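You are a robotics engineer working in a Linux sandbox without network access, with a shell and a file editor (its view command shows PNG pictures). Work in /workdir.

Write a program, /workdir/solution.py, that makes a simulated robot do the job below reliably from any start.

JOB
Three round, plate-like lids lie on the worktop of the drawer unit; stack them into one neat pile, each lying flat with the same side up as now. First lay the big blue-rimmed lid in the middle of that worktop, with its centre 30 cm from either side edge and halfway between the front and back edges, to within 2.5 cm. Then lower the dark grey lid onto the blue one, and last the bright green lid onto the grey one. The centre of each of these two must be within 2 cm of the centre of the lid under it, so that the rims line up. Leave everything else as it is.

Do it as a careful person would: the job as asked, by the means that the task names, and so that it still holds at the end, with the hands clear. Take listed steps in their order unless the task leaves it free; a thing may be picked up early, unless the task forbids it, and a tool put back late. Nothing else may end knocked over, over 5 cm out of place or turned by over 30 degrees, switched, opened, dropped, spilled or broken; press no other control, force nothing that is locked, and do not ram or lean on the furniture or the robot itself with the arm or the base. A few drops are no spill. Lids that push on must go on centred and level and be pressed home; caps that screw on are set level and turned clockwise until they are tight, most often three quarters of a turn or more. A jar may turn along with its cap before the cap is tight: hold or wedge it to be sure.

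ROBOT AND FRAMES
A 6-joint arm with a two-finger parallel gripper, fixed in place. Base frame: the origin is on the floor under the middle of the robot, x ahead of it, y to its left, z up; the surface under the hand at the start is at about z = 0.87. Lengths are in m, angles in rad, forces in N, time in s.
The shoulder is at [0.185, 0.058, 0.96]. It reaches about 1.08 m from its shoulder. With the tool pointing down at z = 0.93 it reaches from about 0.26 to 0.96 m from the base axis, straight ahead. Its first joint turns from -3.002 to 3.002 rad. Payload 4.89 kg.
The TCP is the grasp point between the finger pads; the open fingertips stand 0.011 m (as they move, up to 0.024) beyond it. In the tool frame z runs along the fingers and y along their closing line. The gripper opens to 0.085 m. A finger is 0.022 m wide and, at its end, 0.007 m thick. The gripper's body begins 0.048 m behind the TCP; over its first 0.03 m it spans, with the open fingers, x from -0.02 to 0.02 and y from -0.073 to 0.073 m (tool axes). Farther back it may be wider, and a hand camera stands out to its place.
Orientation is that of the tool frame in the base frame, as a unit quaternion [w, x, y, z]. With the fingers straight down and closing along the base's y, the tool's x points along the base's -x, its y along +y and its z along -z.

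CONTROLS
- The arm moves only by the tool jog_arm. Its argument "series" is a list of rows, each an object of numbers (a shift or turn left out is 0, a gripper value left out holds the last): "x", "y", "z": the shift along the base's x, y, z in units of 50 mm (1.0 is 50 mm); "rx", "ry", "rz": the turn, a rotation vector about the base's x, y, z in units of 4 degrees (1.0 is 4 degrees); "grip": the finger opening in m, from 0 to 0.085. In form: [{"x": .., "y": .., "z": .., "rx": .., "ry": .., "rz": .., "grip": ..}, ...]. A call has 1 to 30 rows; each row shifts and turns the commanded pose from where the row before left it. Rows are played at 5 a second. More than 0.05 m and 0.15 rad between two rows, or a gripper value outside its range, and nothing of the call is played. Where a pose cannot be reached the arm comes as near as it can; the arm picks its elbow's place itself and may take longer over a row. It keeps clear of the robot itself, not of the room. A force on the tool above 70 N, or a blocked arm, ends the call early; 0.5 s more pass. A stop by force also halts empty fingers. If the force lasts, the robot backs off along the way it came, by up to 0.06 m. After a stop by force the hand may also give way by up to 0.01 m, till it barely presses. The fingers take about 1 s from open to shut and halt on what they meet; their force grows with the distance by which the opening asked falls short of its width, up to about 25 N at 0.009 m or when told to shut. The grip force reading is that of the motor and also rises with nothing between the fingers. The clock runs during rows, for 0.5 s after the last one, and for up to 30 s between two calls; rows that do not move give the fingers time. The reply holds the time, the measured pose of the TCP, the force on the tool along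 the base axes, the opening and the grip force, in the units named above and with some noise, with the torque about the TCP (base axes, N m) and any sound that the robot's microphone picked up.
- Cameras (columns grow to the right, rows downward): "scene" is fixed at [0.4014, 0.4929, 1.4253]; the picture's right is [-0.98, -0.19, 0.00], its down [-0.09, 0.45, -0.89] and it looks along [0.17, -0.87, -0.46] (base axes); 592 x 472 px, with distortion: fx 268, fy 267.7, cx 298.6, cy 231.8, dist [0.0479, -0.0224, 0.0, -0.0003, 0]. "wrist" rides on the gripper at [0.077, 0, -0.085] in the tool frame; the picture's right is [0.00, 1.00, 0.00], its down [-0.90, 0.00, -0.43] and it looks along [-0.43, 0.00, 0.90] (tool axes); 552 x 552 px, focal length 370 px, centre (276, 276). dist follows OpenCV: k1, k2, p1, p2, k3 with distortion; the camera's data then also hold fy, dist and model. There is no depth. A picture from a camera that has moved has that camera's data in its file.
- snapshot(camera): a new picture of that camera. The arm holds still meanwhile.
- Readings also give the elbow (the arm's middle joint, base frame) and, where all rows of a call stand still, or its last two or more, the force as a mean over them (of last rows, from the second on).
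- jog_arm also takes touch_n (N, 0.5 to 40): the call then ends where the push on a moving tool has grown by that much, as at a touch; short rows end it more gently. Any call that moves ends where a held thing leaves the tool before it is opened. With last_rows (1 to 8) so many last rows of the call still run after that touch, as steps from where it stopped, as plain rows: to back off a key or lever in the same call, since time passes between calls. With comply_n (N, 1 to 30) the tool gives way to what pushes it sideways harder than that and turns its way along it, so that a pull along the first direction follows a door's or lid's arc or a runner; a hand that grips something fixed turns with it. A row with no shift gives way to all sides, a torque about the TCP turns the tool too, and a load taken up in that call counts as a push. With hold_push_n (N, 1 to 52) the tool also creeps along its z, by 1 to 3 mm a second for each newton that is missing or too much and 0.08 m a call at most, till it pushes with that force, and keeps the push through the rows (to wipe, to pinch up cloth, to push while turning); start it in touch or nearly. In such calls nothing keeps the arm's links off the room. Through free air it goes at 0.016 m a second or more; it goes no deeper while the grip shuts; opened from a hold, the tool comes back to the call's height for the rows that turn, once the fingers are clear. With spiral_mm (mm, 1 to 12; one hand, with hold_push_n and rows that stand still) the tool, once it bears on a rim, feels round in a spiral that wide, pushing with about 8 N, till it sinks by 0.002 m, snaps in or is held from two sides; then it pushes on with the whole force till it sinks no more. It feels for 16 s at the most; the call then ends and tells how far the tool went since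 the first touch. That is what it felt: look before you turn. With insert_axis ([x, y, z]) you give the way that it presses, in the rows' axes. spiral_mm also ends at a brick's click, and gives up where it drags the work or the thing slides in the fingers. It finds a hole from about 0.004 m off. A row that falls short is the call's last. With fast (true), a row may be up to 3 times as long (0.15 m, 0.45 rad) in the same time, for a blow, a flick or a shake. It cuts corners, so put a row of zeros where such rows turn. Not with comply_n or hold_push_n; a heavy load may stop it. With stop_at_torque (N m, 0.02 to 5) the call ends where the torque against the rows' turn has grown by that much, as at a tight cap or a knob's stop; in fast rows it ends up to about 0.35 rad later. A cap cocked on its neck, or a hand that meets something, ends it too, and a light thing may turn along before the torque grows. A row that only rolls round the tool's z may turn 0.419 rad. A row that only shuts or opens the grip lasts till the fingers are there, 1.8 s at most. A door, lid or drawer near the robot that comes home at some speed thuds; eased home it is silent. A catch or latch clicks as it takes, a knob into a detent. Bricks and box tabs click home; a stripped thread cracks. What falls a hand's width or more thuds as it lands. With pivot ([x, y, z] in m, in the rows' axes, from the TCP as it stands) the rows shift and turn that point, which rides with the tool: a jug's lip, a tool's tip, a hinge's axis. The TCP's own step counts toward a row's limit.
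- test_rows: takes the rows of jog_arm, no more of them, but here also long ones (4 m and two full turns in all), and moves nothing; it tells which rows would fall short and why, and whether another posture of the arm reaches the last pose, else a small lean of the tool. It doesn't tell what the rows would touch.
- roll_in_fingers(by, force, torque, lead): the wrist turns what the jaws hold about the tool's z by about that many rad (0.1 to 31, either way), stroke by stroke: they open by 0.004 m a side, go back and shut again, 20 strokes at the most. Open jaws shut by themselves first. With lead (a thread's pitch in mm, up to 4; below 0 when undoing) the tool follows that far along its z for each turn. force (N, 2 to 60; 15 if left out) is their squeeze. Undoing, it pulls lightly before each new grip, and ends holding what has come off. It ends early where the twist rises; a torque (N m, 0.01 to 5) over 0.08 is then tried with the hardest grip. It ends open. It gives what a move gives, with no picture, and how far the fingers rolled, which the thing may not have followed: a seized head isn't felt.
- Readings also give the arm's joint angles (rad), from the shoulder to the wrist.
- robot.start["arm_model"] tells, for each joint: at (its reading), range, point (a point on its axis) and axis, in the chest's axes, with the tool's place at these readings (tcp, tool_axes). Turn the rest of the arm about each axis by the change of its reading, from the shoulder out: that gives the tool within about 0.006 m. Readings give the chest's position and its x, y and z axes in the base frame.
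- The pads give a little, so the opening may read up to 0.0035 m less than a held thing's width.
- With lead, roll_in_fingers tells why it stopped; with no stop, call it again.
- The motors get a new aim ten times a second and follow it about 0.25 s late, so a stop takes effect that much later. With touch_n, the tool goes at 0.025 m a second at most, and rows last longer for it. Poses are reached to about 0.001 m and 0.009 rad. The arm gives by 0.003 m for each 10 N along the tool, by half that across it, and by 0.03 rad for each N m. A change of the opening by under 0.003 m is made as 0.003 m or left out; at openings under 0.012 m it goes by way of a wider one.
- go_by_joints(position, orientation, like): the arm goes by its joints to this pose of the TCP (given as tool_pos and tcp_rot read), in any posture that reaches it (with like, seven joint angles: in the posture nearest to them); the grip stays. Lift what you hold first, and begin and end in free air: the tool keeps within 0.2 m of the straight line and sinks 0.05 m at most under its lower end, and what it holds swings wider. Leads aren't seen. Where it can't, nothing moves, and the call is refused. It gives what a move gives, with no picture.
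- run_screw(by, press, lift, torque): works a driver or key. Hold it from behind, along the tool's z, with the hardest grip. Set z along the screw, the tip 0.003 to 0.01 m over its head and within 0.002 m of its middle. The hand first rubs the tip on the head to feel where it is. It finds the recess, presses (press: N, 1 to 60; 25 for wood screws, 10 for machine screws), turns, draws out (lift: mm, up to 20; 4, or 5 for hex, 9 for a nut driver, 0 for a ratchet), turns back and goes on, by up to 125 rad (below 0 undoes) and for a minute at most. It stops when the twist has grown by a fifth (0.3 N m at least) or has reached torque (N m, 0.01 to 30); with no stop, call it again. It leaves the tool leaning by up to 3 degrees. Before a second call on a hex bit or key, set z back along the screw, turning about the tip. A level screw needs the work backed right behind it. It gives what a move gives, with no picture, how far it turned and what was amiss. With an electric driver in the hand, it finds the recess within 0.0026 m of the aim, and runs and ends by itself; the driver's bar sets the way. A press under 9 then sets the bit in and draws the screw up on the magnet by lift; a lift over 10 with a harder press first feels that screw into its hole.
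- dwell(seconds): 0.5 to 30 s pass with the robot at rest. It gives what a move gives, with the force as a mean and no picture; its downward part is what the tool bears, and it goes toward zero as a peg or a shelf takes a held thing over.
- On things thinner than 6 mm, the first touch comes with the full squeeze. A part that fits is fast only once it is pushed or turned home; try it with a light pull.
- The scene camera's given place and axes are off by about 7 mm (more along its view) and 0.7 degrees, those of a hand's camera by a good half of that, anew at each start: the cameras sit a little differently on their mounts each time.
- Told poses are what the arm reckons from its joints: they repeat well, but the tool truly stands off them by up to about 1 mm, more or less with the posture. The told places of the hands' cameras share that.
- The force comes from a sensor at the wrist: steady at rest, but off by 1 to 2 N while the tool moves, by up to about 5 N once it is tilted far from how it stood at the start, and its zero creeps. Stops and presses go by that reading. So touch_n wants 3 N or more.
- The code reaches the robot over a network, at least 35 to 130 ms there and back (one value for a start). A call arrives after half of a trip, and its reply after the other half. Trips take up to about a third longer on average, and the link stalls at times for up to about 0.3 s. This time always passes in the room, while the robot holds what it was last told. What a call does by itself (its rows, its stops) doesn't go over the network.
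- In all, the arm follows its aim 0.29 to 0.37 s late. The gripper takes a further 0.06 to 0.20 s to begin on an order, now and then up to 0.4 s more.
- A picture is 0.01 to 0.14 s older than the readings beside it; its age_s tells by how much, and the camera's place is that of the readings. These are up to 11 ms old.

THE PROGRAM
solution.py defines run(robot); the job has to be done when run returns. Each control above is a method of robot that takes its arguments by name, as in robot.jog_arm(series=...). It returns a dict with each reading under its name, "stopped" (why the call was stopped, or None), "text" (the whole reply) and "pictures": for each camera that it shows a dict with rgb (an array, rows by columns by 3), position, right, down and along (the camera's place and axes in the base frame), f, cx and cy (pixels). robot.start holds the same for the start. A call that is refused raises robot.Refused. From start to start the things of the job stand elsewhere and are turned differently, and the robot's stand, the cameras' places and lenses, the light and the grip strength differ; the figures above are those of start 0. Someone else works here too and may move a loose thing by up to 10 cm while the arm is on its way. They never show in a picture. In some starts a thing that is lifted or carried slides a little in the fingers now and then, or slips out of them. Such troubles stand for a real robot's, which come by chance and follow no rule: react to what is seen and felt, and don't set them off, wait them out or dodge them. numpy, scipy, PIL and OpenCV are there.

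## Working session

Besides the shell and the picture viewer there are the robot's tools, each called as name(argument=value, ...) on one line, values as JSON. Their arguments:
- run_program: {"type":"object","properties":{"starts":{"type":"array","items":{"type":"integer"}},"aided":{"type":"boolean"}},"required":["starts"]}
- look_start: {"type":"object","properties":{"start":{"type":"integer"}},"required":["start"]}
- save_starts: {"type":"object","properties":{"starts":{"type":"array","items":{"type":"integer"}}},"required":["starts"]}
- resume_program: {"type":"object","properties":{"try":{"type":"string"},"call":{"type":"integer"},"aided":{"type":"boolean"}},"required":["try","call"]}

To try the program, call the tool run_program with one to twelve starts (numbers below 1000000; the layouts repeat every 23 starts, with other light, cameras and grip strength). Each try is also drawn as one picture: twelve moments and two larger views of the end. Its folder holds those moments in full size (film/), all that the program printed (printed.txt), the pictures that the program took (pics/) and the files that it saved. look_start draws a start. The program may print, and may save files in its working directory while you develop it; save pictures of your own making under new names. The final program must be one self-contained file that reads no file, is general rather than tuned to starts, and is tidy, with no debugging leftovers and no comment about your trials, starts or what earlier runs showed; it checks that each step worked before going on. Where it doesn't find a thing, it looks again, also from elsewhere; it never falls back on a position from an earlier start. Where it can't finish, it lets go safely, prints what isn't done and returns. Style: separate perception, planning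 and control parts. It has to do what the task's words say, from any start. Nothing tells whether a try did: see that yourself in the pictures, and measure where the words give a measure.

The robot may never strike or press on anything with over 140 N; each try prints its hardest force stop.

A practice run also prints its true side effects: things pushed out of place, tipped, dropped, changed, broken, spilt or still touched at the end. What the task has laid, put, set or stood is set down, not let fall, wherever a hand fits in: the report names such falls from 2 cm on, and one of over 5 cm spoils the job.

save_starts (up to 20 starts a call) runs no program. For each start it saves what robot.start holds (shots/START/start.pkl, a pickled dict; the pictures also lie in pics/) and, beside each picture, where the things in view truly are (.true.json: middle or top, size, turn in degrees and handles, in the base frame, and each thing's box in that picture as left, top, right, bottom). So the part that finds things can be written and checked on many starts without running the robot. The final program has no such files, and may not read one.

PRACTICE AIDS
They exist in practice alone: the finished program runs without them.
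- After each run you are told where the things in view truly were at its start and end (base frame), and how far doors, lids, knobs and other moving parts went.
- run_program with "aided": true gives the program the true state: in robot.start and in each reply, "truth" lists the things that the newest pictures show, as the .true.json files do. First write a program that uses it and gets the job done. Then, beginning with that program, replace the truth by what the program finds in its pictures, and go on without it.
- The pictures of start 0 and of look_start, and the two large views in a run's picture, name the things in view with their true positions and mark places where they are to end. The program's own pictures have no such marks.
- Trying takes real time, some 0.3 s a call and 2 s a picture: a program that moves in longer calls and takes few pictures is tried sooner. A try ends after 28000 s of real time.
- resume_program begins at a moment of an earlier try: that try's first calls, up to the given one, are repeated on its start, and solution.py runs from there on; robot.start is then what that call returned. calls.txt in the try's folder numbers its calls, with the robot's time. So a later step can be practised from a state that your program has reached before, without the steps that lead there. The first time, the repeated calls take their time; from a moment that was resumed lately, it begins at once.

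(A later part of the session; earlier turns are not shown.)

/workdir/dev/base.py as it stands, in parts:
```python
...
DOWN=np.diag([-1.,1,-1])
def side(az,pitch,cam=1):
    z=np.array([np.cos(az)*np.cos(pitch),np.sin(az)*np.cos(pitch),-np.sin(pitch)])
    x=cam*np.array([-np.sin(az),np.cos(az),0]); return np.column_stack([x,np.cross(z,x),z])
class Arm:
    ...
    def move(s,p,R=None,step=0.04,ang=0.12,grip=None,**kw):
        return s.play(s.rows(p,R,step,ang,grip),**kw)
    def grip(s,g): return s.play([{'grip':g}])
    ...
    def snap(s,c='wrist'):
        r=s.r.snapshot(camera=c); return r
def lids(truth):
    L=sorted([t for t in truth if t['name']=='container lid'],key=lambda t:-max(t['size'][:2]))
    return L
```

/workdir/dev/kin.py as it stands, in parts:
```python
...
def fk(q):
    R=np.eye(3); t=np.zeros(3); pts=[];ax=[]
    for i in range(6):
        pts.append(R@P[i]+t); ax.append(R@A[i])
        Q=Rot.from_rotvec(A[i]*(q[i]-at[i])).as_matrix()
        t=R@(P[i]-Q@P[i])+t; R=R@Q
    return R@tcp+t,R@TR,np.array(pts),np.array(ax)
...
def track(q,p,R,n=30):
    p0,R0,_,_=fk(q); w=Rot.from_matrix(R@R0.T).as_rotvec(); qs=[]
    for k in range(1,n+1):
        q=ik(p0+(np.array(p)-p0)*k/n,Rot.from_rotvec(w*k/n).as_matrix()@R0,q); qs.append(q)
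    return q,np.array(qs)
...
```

run_program(starts=[3], aided=true)

```text
start 3: the program ran to its end; ended at 103 s after 51 calls; force stops 0; side effects: none; picture: runs/006_start3/film.png
truly, at the start (base frame, m): container lid middle [0.406, -0.27, 0.876], turned 90.0 degrees; supply unit worktop top [0.598, -0.43, 0.87], turned -90.0 degrees; container lid middle [0.376, -0.61, 0.876], turned 90.0 degrees; container lid middle [0.696, -0.22, 0.876], turned 90.0 degrees
truly, at the end (base frame, m): container lid middle [0.406, -0.27, 0.876], turned 90.0 degrees; container lid middle [0.376, -0.61, 0.876], turned 90.0 degrees; container lid middle [0.696, -0.22, 0.876], turned 90.0 degrees; top supply unit drawer middle [0.532, -0.43, 0.744], slid to 0.0 (shut 0.0, open 0.445); empty roll core middle [0.786, -0.69, 0.898], turned 90.0 degrees; second supply unit drawer middle [0.532, -0.43, 0.609], slid to 0.0 (shut 0.0, open 0.445)
truly, parts that move: top supply unit drawer slides from 0 (shut) to 445 (open) mm: 0 at the start, 0 to 0 on the way, 0 at the end; second supply unit drawer slides from 0 (shut) to 445 (open) mm: 0 at the start, 0 to 0 on the way, 0 at the end; third supply unit drawer slides from 0 (shut) to 445 (open) mm: 0 at the start, 0 to 0 on the way, 0 at the end
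0.0125 45 z 0.0257 [-0.1, -0.13, -0.12] [-1.6, 0.7, 3.1] 0.012 stopped in row 22: the force o
0.0125 35 z 0.025 [-0.1, 0.0, -0.17] [-1.5, 0.7, 3.7] 0.012 stopped in row 22: the force o
0.0125 28 z 0.0258 [-0.08, 0.08, -0.18] [-2.6, 0.6, 2.5] 0.0124 stopped in row 21: the force o
0.0125 22 z 0.0345 [-0.11, 0.22, -0.21] [-2.9, 0.7, 3.1] 0.0124 stopped in row 19: the force o
0.0125 16 z 0.0435 [-0.09, 0.19, -0.19] [-3.2, 0.7, 2.7] 0.0124 stopped in row 16: the force o
0.0125 10 z 0.0555 [-0.09, 0.32, -0.23] [-3.3, 0.9, 3.1] 0.0124 stopped in row 15: the arm was
0.0125 5 z 0.1138 [-0.05, 0.25, -0.21] [-3.5, 0.4, 2.4] 0.0124 stopped in row 4: the arm was 
0.0125 0 z 0.1136 [-0.05, 0.3, -0.19] [-3.0, 0.4, 2.7] 0.0124 stopped in row 5: the arm was 
0.04 45 z 0.0342 [-0.12, -0.09, -0.15] [-2.1, 0.8, 2.5] 0.04 stopped in row 19: the force o
0.04 35 z 0.0356 [-0.05, -0.03, -0.16] [-2.0, 0.7, 2.5] 0.04 stopped in row 19: the force o
0.04 28 z 0.0361 [-0.12, 0.07, -0.2] [-2.4, 0.9, 3.6] 0.04 stopped in row 19: the force o
0.04 22 z 0.0383 [-0.1, 0.18, -0.24] [-3.0, 1.2, 3.6] 0.04 stopped in row 18: the force o
0.04 16 z 0.0447 [-0.08, 0.29, -0.19] [-2.6, 0.7, 3.1] 0.0404 stopped in row 16: the force o
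0.04 10 z 0.0731 [-0.06, 0.25, -0.18] [-3.0, 0.4, 2.5] 0.0404 stopped in row 14: the arm was
0.04 5 z 0.1118 [-0.07, 0.32, -0.25] [-3.1, 0.6, 2.8] 0.0404 stopped in row 5: the arm was 
0.04 0 z 0.1192 [-0.07, 0.28, -0.21] [-3.5, 0.5, 2.6] 0.0404 stopped in row 3: the arm was
```

```bash
cd /workdir; cat > /tmp/k2.py <<'E'
import sys; sys.path.insert(0,'/workdir/dev')
from kin import *
D=np.radians
for c in ([0.548,-0.38],[0.648,-0.43],[0.648,-0.38]):
  for az in (15,25,35,45):
    u=np.array([np.cos(D(az)),np.sin(D(az)),0])
    q=track(at,[0.3,-0.5,1.0],side(D(20),D(90)))[0]
    q,_=track(q,[0.3,-0.5,0.88],side(D(20),0))
    out=[]
    for pitch,z in ((5,0.936),(14,0.93),(40,0.91)):
        q,qs=track(q,np.r_[c,z]-0.085*u,side(D(az),D(pitch))); out.append((np.round(q[3:],2),np.round(fk(q)[2][3],2)))
    print(c,az,*[f'{a}{b}' for a,b in out])
q=track(at,[0.62,-0.45,1.05],side(D(15),D(90)))[0]
q=track(q,[0.62,-0.45,0.98],side(D(15),D(5)))[0]; print('blocked pose',q,fk(q)[2][3])
E
python3 /tmp/k2.py
cat > dev/e4.py <<'E'
D=np.radians
def run(robot):
    a=Arm(robot)
    def tr(tag):
        a.snap('scene'); r=a.snap()
        print(tag,a.p,a.last['ft_force'],a.last['finger_gap'],a.last['stopped'],'\n      ',[(l['centre'],l.get('tilt'),l.get('foot_top_z')) for l in lids(r['truth'])])
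    C=np.array([0.599,-0.428,0.883]); Rl=0.095; off=0.005
    az=D(35); u=np.array([np.cos(az),np.sin(az),0]); Z=np.array([0,0,1.])
    def held(pitch,zfar):
        ph=D(pitch+2); L=2*Rl-off
        return C+Rl*u+Z*zfar-L*np.cos(ph)*u+Z*(L*np.sin(ph))+0.0065*(Z*np.cos(ph)+u*np.sin(ph))
    a.move(held(7,0.012),side(az,D(7)),step=0.02); tr('over')
    a.move(held(11,0.0),side(az,D(11)),step=0.005,ang=0.03); tr('far down')
    a.grip(0.04); tr('open')
    def onpad(pitch,s):
        th=D(pitch); ztool=u*np.cos(th)-Z*np.sin(th); up=u*np.sin(th)+Z*np.cos(th)
        tip=C-Rl*u+u*s*np.cos(th)+Z*0.009
        return tip-0.021*ztool+0.02*up
    a.move(onpad(40,0.024),side(az,D(40)),step=0.005,ang=0.06); tr('pitched')
    a.move(onpad(40,0.012),step=0.003); tr('half')
    a.move(onpad(40,-0.012),step=0.003); tr('out')
    a.move(a.p-0.01*u+0.08*Z); tr('up')
E
cat dev/base.py dev/e4.py > solution.py
```

```text
[0.548, -0.38] 15 [ 1.32  0.2  -1.12][ 0.1  -0.43  1.05] [ 1.9   0.29 -0.61][ 0.1  -0.39  1.04] [ 2.34  0.7  -0.1 ][ 0.14 -0.38  1.07]
[0.548, -0.38] 25 [ 1.02  0.34 -1.32][ 0.12 -0.51  1.05] [ 1.45  0.4  -0.93][ 0.12 -0.47  1.07] [ 2.06  0.73 -0.34][ 0.16 -0.43  1.09]
[0.548, -0.38] 35 [ 0.85  0.47 -1.4 ][ 0.15 -0.57  1.06] [ 1.18  0.51 -1.11][ 0.15 -0.53  1.08] [ 1.82  0.78 -0.55][ 0.18 -0.48  1.11]
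[0.548, -0.38] 45 [ 0.71  0.6  -1.44][ 0.19 -0.62  1.06] [ 0.98  0.63 -1.22][ 0.19 -0.59  1.08] [ 1.61  0.84 -0.72][ 0.21 -0.52  1.12]
[0.648, -0.43] 15 [ 2.52  0.09 -0.07][ 0.18 -0.45  0.96] [2.55 0.24 0.02][ 0.19 -0.45  0.99] [2.46 0.7  0.14][ 0.23 -0.45  1.05]
[0.648, -0.43] 25 [ 1.14  0.19 -1.11][ 0.22 -0.56  1.05] [ 1.73  0.29 -0.59][ 0.21 -0.52  1.04] [ 2.15  0.7  -0.13][ 0.25 -0.49  1.08]
[0.648, -0.43] 35 [ 0.78  0.34 -1.32][ 0.25 -0.63  1.05] [ 1.23  0.4  -0.93][ 0.25 -0.59  1.07] [ 1.85  0.73 -0.37][ 0.27 -0.54  1.09]
[0.648, -0.43] 45 [ 0.56  0.48 -1.4 ][ 0.29 -0.68  1.06] [ 0.92  0.52 -1.12][ 0.29 -0.65  1.08] [ 1.59  0.79 -0.58][ 0.3  -0.58  1.11]
[0.648, -0.38] 15 [2.92 0.09 0.21][ 0.18 -0.41  0.94] [2.75 0.25 0.12][ 0.19 -0.4   0.98] [2.56 0.71 0.19][ 0.23 -0.41  1.05]
[0.648, -0.38] 25 [ 1.28  0.17 -1.05][ 0.22 -0.51  1.04] [ 1.88  0.28 -0.52][ 0.21 -0.47  1.04] [ 2.25  0.7  -0.08][ 0.25 -0.45  1.07]
[0.648, -0.38] 35 [ 0.89  0.31 -1.3 ][ 0.25 -0.58  1.05] [ 1.35  0.38 -0.9 ][ 0.24 -0.54  1.06] [ 1.95  0.73 -0.33][ 0.27 -0.49  1.09]
[0.648, -0.38] 45 [ 0.67  0.45 -1.39][ 0.29 -0.63  1.06] [ 1.03  0.5  -1.09][ 0.29 -0.6   1.07] [ 1.69  0.78 -0.55][ 0.3  -0.54  1.11]
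blocked pose [-1.2249  0.7943  1.7588  3.3185  0.1212  0.7689] [ 0.2432 -0.4876  0.9318]
```

resume_program(try="005_start5", call=33, aided=true)

```text
start 5: the program ran to its end; ended at 60 s after 21 calls; force stops 0; side effects: none; picture: runs/007_start5/film.png
truly, at the start (base frame, m): container lid middle [0.491, -0.27, 0.876], turned 90.0 degrees; supply unit worktop top [0.598, -0.43, 0.87], turned -90.0 degrees; container lid middle [0.461, -0.61, 0.876], turned 90.0 degrees; container lid middle [0.781, -0.22, 0.876], turned 90.0 degrees; top supply unit drawer middle [0.532, -0.43, 0.744], slid to 0.0 (shut 0.0, open 0.445)
truly, at the end (base frame, m): container lid middle [0.599, -0.428, 0.876], turned 90.0 degrees; supply unit worktop top [0.598, -0.43, 0.87], turned -90.0 degrees; container lid middle [0.596, -0.431, 0.889], turned 110.0 degrees; container lid middle [0.781, -0.22, 0.876], turned 90.0 degrees; top supply unit drawer middle [0.532, -0.43, 0.744], slid to 0.0 (shut 0.0, open 0.445); second supply unit drawer middle [0.532, -0.43, 0.609], slid to 0.0 (shut 0.0, open 0.445); empty roll core middle [0.871, -0.69, 0.898], turned 90.0 degrees
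truly, parts that move: top supply unit drawer slides from 0 (shut) to 445 (open) mm: 0 at the start, 0 to 0 on the way, 0 at the end; second supply unit drawer slides from 0 (shut) to 445 (open) mm: 0 at the start, 0 to 0 on the way, 0 at the end; third supply unit drawer slides from 0 (shut) to 445 (open) mm: 0 at the start, 0 to 0 on the way, 0 at the end
over [ 0.5275 -0.477   0.931 ] [6.1, 1.7, -1.4] 0.0125 None 
       [([0.599, -0.428, 0.876], 0, [0.87, 0.883]), ([0.601, -0.426, 0.917], 9, [0.891, 0.942]), ([0.781, -0.22, 0.876], 0, [0.87, 0.883])]
far down [ 0.5305 -0.4769  0.9312] [6.2, 2.1, -1.7] 0.0125 None 
       [([0.599, -0.428, 0.876], 0, [0.87, 0.883]), ([0.603, -0.426, 0.912], 13, [0.88, 0.944]), ([0.781, -0.22, 0.876], 0, [0.87, 0.883])]
open [ 0.5305 -0.4769  0.9312] [5.9, 2.1, -1.4] 0.0401 None 
       [([0.599, -0.428, 0.876], 0, [0.87, 0.883]), ([0.6, -0.428, 0.904], 9, [0.88, 0.929]), ([0.781, -0.22, 0.876], 0, [0.87, 0.883])]
pitched [ 0.533  -0.4741  0.9206] [3.4, 1.0, -0.6] 0.0403 None 
       [([0.599, -0.428, 0.876], 0, [0.87, 0.883]), ([0.6, -0.428, 0.901], 7, [0.879, 0.924]), ([0.781, -0.22, 0.876], 0, [0.87, 0.883])]
half [ 0.526  -0.4787  0.9202] [4.0, 1.6, -1.2] 0.0401 None 
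       [([0.599, -0.428, 0.876], 0, [0.87, 0.883]), ([0.6, -0.428, 0.898], 5, [0.88, 0.916]), ([0.781, -0.22, 0.876], 0, [0.87, 0.883])]
out [ 0.5116 -0.4905  0.9209] [4.1, 1.6, -0.8] 0.0401 None 
       [([0.599, -0.428, 0.876], 0, [0.87, 0.883]), ([0.596, -0.431, 0.889], 0, [0.883, 0.896]), ([0.781, -0.22, 0.876], 0, [0.87, 0.883])]
up [ 0.5034 -0.4957  1.0017] [4.0, 1.6, -0.7] 0.0401 None 
       [([0.599, -0.428, 0.876], 0, [0.87, 0.883]), ([0.596, -0.431, 0.889], 0, [0.883, 0.896]), ([0.781, -0.22, 0.876], 0, [0.87, 0.883])]
```

```bash
cd /workdir; cat > dev/e5.py <<'E'
import pickle
D=np.radians
def run(robot):
    a=Arm(robot)
    recs=[]
    L=lids(robot.start['truth'])
    top=[t for t in robot.start['truth'] if 'worktop' in t['name']][0]['top']; cx,cy=top[:2]
    def rec(tag,cam='wrist'):
        r=a.snap(cam); recs.append(dict(tag=tag,pic=r['pictures'][cam],p=a.p,R=a.R,gap=a.last['finger_gap'],lids=[l['centre'] for l in L],top=top))
    recs.append(dict(tag='scene',pic=robot.start['pictures']['scene'],p=a.p,R=a.R,gap=0.085,lids=[l['centre'] for l in L],top=top))
    a.move([a.p[0],a.p[1],1.2],DOWN)
    for tag,p in (('v1',(cx-0.24,cy+0.13,1.22)),('v2',(cx-0.24,cy-0.13,1.22)),('v3',(cx-0.06,cy-0.09,1.16)),('v4',(cx-0.06,cy+0.13,1.16))):
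        a.move(p,DOWN); rec(tag)
    for i in (2,0,1):
        c=L[i]['centre']; a.move([c[0]-0.01,c[1],1.10],DOWN); rec('c%d'%i)
    a.move([c[0],c[1],0.98],DOWN); rec('near')
    a.move([c[0],c[1],0.90],DOWN); rec('contact')
    a.move([c[0],c[1],1.0],DOWN)
    pickle.dump(recs,open('recs.pkl','wb'))
E
cat dev/base.py dev/e5.py > solution.py
```

```text
(no output)
```

run_program(starts=[0,3,6,10,12,14,16,21,30,45,55,66], aided=true)

```text
start 0: the program ran to its end; ended at 21 s after 20 calls; force stops 0; side effects: none; picture: runs/008_start0/film.png
truly, at the start (base frame, m): container lid middle [0.483, -0.27, 0.876], turned 90.0 degrees; supply unit worktop top [0.598, -0.43, 0.87], turned -90.0 degrees; container lid middle [0.453, -0.61, 0.876], turned 90.0 degrees; container lid middle [0.773, -0.22, 0.876], turned 90.0 degrees
truly, at the end (base frame, m): container lid middle [0.483, -0.27, 0.876], turned 90.0 degrees; supply unit worktop top [0.598, -0.43, 0.87], turned -90.0 degrees; container lid middle [0.453, -0.61, 0.876], turned 90.0 degrees; container lid middle [0.773, -0.22, 0.876], turned 90.0 degrees; top supply unit drawer middle [0.532, -0.43, 0.744], slid to 0.0 (shut 0.0, open 0.445); empty roll core middle [0.863, -0.69, 0.898], turned 90.0 degrees; second supply unit drawer middle [0.532, -0.43, 0.609], slid to 0.0 (shut 0.0, open 0.445)
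truly, parts that move: top supply unit drawer slides from 0 (shut) to 445 (open) mm: 0 at the start, 0 to 0 on the way, 0 at the end; cardboard box left flap turns from -90 (shut) to 60 (open) degrees: 7 at the start, 7 to 7 on the way, 7 at the end; second supply unit drawer slides from 0 (shut) to 445 (open) mm: 0 at the start, 0 to 0 on the way, 0 at the end

start 3: the program ran to its end; ended at 22 s after 20 calls; force stops 0; side effects: none; picture: runs/008_start3/film.png
truly, at the start (base frame, m): container lid middle [0.406, -0.27, 0.876], turned 90.0 degrees; supply unit worktop top [0.598, -0.43, 0.87], turned -90.0 degrees; container lid middle [0.376, -0.61, 0.876], turned 90.0 degrees; container lid middle [0.696, -0.22, 0.876], turned 90.0 degrees
truly, at the end (base frame, m): container lid middle [0.406, -0.27, 0.876], turned 90.0 degrees; container lid middle [0.376, -0.61, 0.876], turned 90.0 degrees; top supply unit drawer middle [0.532, -0.43, 0.744], slid to 0.0 (shut 0.0, open 0.445); empty roll core middle [0.786, -0.69, 0.898], turned 90.0 degrees
truly, parts that move: top supply unit drawer slides from 0 (shut) to 445 (open) mm: 0 at the start, 0 to 0 on the way, 0 at the end; second supply unit drawer slides from 0 (shut) to 445 (open) mm: 0 at the start, 0 to 0 on the way, 0 at the end

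start 6: the program ran to its end; ended at 20 s after 20 calls; force stops 0; side effects: none; picture: runs/008_start6/film.png
truly, at the start (base frame, m): container lid middle [0.42, -0.22, 0.876], turned 90.0 degrees; supply unit worktop top [0.598, -0.38, 0.87], turned -90.0 degrees; container lid middle [0.39, -0.56, 0.876], turned 90.0 degrees; container lid middle [0.71, -0.17, 0.876], turned 90.0 degrees; top supply unit drawer middle [0.532, -0.38, 0.744], slid to 0.0 (shut 0.0, open 0.445)
truly, at the end (base frame, m): container lid middle [0.42, -0.22, 0.876], turned 90.0 degrees; supply unit worktop top [0.598, -0.38, 0.87], turned -90.0 degrees; container lid middle [0.39, -0.56, 0.876], turned 90.0 degrees; container lid middle [0.71, -0.17, 0.876], turned 90.0 degrees; top supply unit drawer middle [0.532, -0.38, 0.744], slid to 0.0 (shut 0.0, open 0.445); empty roll core middle [0.8, -0.64, 0.898], turned 90.0 degrees
truly, parts that move: top supply unit drawer slides from 0 (shut) to 445 (open) mm: 0 at the start, 0 to 0 on the way, 0 at the end; second supply unit drawer slides from 0 (shut) to 445 (open) mm: 0 at the start, 0 to 0 on the way, 0 at the end

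start 10: the program ran to its end; ended at 22 s after 20 calls; force stops 0; side effects: none; picture: runs/008_start10/film.png
truly, at the start (base frame, m): container lid middle [0.374, -0.22, 0.876], turned 90.0 degrees; supply unit worktop top [0.548, -0.38, 0.87], turned -90.0 degrees; container lid middle [0.344, -0.56, 0.876], turned 90.0 degrees; container lid middle [0.664, -0.17, 0.876], turned 90.0 degrees
truly, at the end (base frame, m): container lid middle [0.374, -0.22, 0.876], turned 90.0 degrees; supply unit worktop top [0.548, -0.38, 0.87], turned -90.0 degrees; container lid middle [0.344, -0.56, 0.876], turned 90.0 degrees; container lid middle [0.664, -0.17, 0.876], turned 90.0 degrees; top supply unit drawer middle [0.482, -0.38, 0.744], slid to 0.0 (shut 0.0, open 0.445); empty roll core middle [0.754, -0.64, 0.898], turned 90.0 degrees
truly, parts that move: top supply unit drawer slides from 0 (shut) to 445 (open) mm: 0 at the start, 0 to 0 on the way, 0 at the end; second supply unit drawer slides from 0 (shut) to 445 (open) mm: 0 at the start, 0 to 0 on the way, 0 at the end

start 12: the program ran to its end; ended at 21 s after 20 calls; force stops 0; side effects: none; picture: runs/008_start12/film.png
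truly, at the start (base frame, m): container lid middle [0.436, -0.22, 0.876], turned 90.0 degrees; supply unit worktop top [0.548, -0.38, 0.87], turned -90.0 degrees; container lid middle [0.406, -0.56, 0.876], turned 90.0 degrees; container lid middle [0.726, -0.17, 0.876], turned 90.0 degrees
truly, at the end (base frame, m): container lid middle [0.436, -0.22, 0.876], turned 90.0 degrees; supply unit worktop top [0.548, -0.38, 0.87], turned -90.0 degrees; container lid middle [0.406, -0.56, 0.876], turned 90.0 degrees; container lid middle [0.726, -0.17, 0.876], turned 90.0 degrees; empty roll core middle [0.816, -0.64, 0.898], turned 90.0 degrees
truly, parts that move: top supply unit drawer slides from 0 (shut) to 445 (open) mm: 0 at the start, 0 to 0 on the way, 0 at the end

start 14: the program ran to its end; ended at 23 s after 20 calls; force stops 0; side effects: none; picture: runs/008_start14/film.png
truly, at the start (base frame, m): container lid middle [0.537, -0.27, 0.876], turned 90.0 degrees; supply unit worktop top [0.648, -0.43, 0.87], turned -90.0 degrees; container lid middle [0.507, -0.61, 0.876], turned 90.0 degrees; container lid middle [0.827, -0.22, 0.876], turned 90.0 degrees
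truly, at the end (base frame, m): container lid middle [0.537, -0.27, 0.876], turned 90.0 degrees; supply unit worktop top [0.648, -0.43, 0.87], turned -90.0 degrees; container lid middle [0.507, -0.61, 0.876], turned 90.0 degrees; container lid middle [0.827, -0.22, 0.876], turned 90.0 degrees; top supply unit drawer middle [0.582, -0.43, 0.744], slid to 0.0 (shut 0.0, open 0.445); empty roll core middle [0.917, -0.69, 0.898], turned 90.0 degrees
truly, parts that move: top supply unit drawer slides from 0 (shut) to 445 (open) mm: 0 at the start, 0 to 0 on the way, 0 at the end

start 16: the program ran to its end; ended at 19 s after 20 calls; force stops 0; side effects: none; picture: runs/008_start16/film.png
truly, at the start (base frame, m): container lid middle [0.46, -0.27, 0.876], turned 90.0 degrees; supply unit worktop top [0.648, -0.43, 0.87], turned -90.0 degrees; container lid middle [0.43, -0.61, 0.876], turned 90.0 degrees; container lid middle [0.75, -0.22, 0.876], turned 90.0 degrees
truly, at the end (base frame, m): container lid middle [0.46, -0.27, 0.876], turned 90.0 degrees; supply unit worktop top [0.648, -0.43, 0.87], turned -90.0 degrees; container lid middle [0.43, -0.61, 0.876], turned 90.0 degrees; container lid middle [0.75, -0.22, 0.876], turned 90.0 degrees; top supply unit drawer middle [0.582, -0.43, 0.744], slid to 0.0 (shut 0.0, open 0.445); empty roll core middle [0.84, -0.69, 0.898], turned 90.0 degrees
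truly, parts that move: top supply unit drawer slides from 0 (shut) to 445 (open) mm: 0 at the start, 0 to 0 on the way, 0 at the end; second supply unit drawer slides from 0 (shut) to 445 (open) mm: 0 at the start, 0 to 0 on the way, 0 at the end

start 21: the program ran to its end; ended at 21 s after 20 calls; force stops 0; side effects: none; picture: runs/008_start21/film.png
truly, at the start (base frame, m): container lid middle [0.41, -0.197, 0.876], turned 90.0 degrees; supply unit worktop top [0.548, -0.38, 0.87], turned -90.0 degrees; container lid middle [0.38, -0.537, 0.876], turned 90.0 degrees; container lid middle [0.7, -0.147, 0.876], turned 90.0 degrees; top supply unit drawer middle [0.482, -0.38, 0.744], slid to 0.0 (shut 0.0, open 0.445)
truly, at the end (base frame, m): container lid middle [0.41, -0.197, 0.876], turned 90.0 degrees; container lid middle [0.38, -0.537, 0.876], turned 90.0 degrees; top supply unit drawer middle [0.482, -0.38, 0.744], slid to 0.0 (shut 0.0, open 0.445); empty roll core middle [0.79, -0.617, 0.898], turned 90.0 degrees; second supply unit drawer middle [0.482, -0.38, 0.609], slid to 0.0 (shut 0.0, open 0.445)
truly, parts that move: top supply unit drawer slides from 0 (shut) to 445 (open) mm: 0 at the start, 0 to 0 on the way, 0 at the end; second supply unit drawer slides from 0 (shut) to 445 (open) mm: 0 at the start, 0 to 0 on the way, 0 at the end

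start 30: the program ran to its end; ended at 21 s after 20 calls; force stops 0; side effects: none; picture: runs/008_start30/film.png
truly, at the start (base frame, m): container lid middle [0.534, -0.27, 0.876], turned 90.0 degrees; supply unit worktop top [0.648, -0.43, 0.87], turned -90.0 degrees; container lid middle [0.504, -0.61, 0.876], turned 90.0 degrees; container lid middle [0.824, -0.22, 0.876], turned 90.0 degrees
truly, at the end (base frame, m): container lid middle [0.534, -0.27, 0.876], turned 90.0 degrees; container lid middle [0.504, -0.61, 0.876], turned 90.0 degrees; container lid middle [0.824, -0.22, 0.876], turned 90.0 degrees; empty roll core middle [0.914, -0.69, 0.898], turned 90.0 degrees
truly, parts that move: top supply unit drawer slides from 0 (shut) to 445 (open) mm: 0 at the start, 0 to 0 on the way, 0 at the end

start 45: the program ran to its end; ended at 20 s after 20 calls; force stops 0; side effects: none; picture: runs/008_start45/film.png
truly, at the start (base frame, m): container lid middle [0.492, -0.27, 0.876], turned 90.0 degrees; supply unit worktop top [0.648, -0.43, 0.87], turned -90.0 degrees; container lid middle [0.462, -0.61, 0.876], turned 90.0 degrees; container lid middle [0.782, -0.22, 0.876], turned 90.0 degrees
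truly, at the end (base frame, m): container lid middle [0.462, -0.61, 0.876], turned 90.0 degrees; container lid middle [0.782, -0.22, 0.876], turned 90.0 degrees; top supply unit drawer middle [0.582, -0.43, 0.744], slid to 0.0 (shut 0.0, open 0.445); empty roll core middle [0.872, -0.69, 0.898], turned 90.0 degrees
truly, parts that move: top supply unit drawer slides from 0 (shut) to 445 (open) mm: 0 at the start, 0 to 0 on the way, 0 at the end; second supply unit drawer slides from 0 (shut) to 445 (open) mm: 0 at the start, 0 to 0 on the way, 0 at the end

start 55: the program ran to its end; ended at 25 s after 20 calls; force stops 0; side effects: none; picture: runs/008_start55/film.png
truly, at the start (base frame, m): container lid middle [0.495, -0.22, 0.876], turned 90.0 degrees; supply unit worktop top [0.598, -0.38, 0.87], turned -90.0 degrees; container lid middle [0.465, -0.56, 0.876], turned 90.0 degrees; container lid middle [0.785, -0.17, 0.876], turned 90.0 degrees
truly, at the end (base frame, m): container lid middle [0.495, -0.22, 0.876], turned 90.0 degrees; supply unit worktop top [0.598, -0.38, 0.87], turned -90.0 degrees; container lid middle [0.465, -0.56, 0.876], turned 90.0 degrees; container lid middle [0.785, -0.17, 0.876], turned 90.0 degrees; top supply unit drawer middle [0.532, -0.38, 0.744], slid to 0.0 (shut 0.0, open 0.445); empty roll core middle [0.875, -0.64, 0.898], turned 90.0 degrees; second supply unit drawer middle [0.532, -0.38, 0.609], slid to 0.0 (shut 0.0, open 0.445); cardboard box left flap middle [0.598, -0.955, 1.165], turned to 7.0 degrees (shut -90.0, open 60.0)
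truly, parts that move: top supply unit drawer slides from 0 (shut) to 445 (open) mm: 0 at the start, 0 to 0 on the way, 0 at the end; cardboard box left flap turns from -90 (shut) to 60 (open) degrees: 7 at the start, 7 to 7 on the way, 7 at the end; second supply unit drawer slides from 0 (shut) to 445 (open) mm: 0 at the start, 0 to 0 on the way, 0 at the end

start 66: the program ran to its end; ended at 23 s after 20 calls; force stops 0; side effects: none; picture: runs/008_start66/film.png
truly, at the start (base frame, m): container lid middle [0.464, -0.27, 0.876], turned 90.0 degrees; supply unit worktop top [0.648, -0.43, 0.87], turned -90.0 degrees; container lid middle [0.434, -0.61, 0.876], turned 90.0 degrees; container lid middle [0.754, -0.22, 0.876], turned 90.0 degrees
truly, at the end (base frame, m): container lid middle [0.464, -0.27, 0.876], turned 90.0 degrees; supply unit worktop top [0.648, -0.43, 0.87], turned -90.0 degrees; container lid middle [0.434, -0.61, 0.876], turned 90.0 degrees; container lid middle [0.754, -0.22, 0.876], turned 90.0 degrees; top supply unit drawer middle [0.582, -0.43, 0.744], slid to 0.0 (shut 0.0, open 0.445)
truly, parts that move: top supply unit drawer slides from 0 (shut) to 445 (open) mm: 0 at the start, 0 to 0 on the way, 0 at the end; second supply unit drawer slides from 0 (shut) to 445 (open) mm: 0 at the start, 0 to 0 on the way, 0 at the end
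```

```bash
cd /workdir; cat > /tmp/b.py <<'E'
import pickle,glob,cv2,numpy as np
rows=[]
for s in (0,12,14,55):
    R=pickle.load(open(f'runs/008_start{s}/recs.pkl','rb'))
    rows.append(np.hstack([cv2.resize(r['pic']['rgb'][...,::-1],(330,330),interpolation=cv2.INTER_AREA) for r in R if r['tag'] in ('v1','v2','v3','c1','near','contact')]))
cv2.imwrite('/tmp/m.png',np.vstack(rows))
fs=[]
for i in range(23):
    s=pickle.load(open(f'shots/{i}/start.pkl','rb')); p=s['pictures']['wrist']
    print(i,round(p['f']),p['rgb'].shape[:2],np.round(p['position']-s['tool_pos'],3),np.round(p['along'],2),p.get('dist'),s['pictures']['scene']['f'],s['pictures']['scene'].get('model'))
E
python3 /tmp/b.py
```

```text
0 370 (552, 552) [-0.076  0.     0.085] [ 0.43  0.   -0.9 ] None 268.0 radial
1 370 (552, 552) [-0.076  0.     0.085] [ 0.43 -0.   -0.9 ] None 237.3 radial
2 370 (552, 552) [-0.077  0.     0.085] [ 0.43  0.   -0.9 ] None 230.6 radial
3 370 (552, 552) [-0.076  0.     0.085] [ 0.43 -0.   -0.9 ] None 255.6 radial
4 370 (552, 552) [-0.076  0.     0.085] [ 0.43  0.   -0.9 ] None 242.0 radial
5 370 (552, 552) [-0.077  0.     0.086] [ 0.43  0.   -0.9 ] None 262.1 radial
6 370 (552, 552) [-0.077  0.     0.086] [ 0.43 -0.   -0.9 ] None 240.8 radial
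7 370 (552, 552) [-0.077  0.     0.085] [ 0.43 -0.   -0.9 ] None 242.9 radial
8 370 (552, 552) [-0.077 -0.001  0.085] [ 0.43 -0.   -0.9 ] None 263.2 radial
9 370 (552, 552) [-0.077 -0.001  0.085] [ 0.43  0.   -0.9 ] None 239.5 radial
10 370 (552, 552) [-0.077 -0.001  0.086] [ 0.43  0.   -0.9 ] None 273.5 radial
11 370 (552, 552) [-0.077  0.     0.086] [ 0.43  0.   -0.9 ] None 262.9 radial
12 370 (552, 552) [-0.077  0.     0.086] [ 0.43 -0.   -0.9 ] None 240.5 radial
13 370 (552, 552) [-0.077 -0.001  0.085] [ 0.43  0.   -0.9 ] None 276.6 radial
14 370 (552, 552) [-0.077 -0.001  0.086] [ 0.43  0.   -0.9 ] None 298.2 radial
15 370 (552, 552) [-0.077 -0.     0.085] [ 0.43  0.   -0.9 ] None 279.7 radial
16 370 (552, 552) [-0.077 -0.     0.086] [ 0.43 -0.   -0.9 ] None 242.1 radial
17 370 (552, 552) [-0.075 -0.001  0.08 ] [ 0.43  0.   -0.9 ] None 290.7 radial
18 370 (552, 552) [-0.077  0.001  0.086] [ 0.43  0.   -0.9 ] None 288.8 radial
19 370 (552, 552) [-0.077 -0.     0.085] [ 0.43 -0.   -0.9 ] None 291.3 radial
20 370 (552, 552) [-0.077  0.     0.085] [ 0.43  0.   -0.9 ] None 261.7 radial
21 370 (552, 552) [-0.077 -0.     0.086] [ 0.43  0.   -0.9 ] None 236.9 radial
22 370 (552, 552) [-0.077 -0.     0.086] [ 0.43 -0.   -0.9 ] None 290.1 radial
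```

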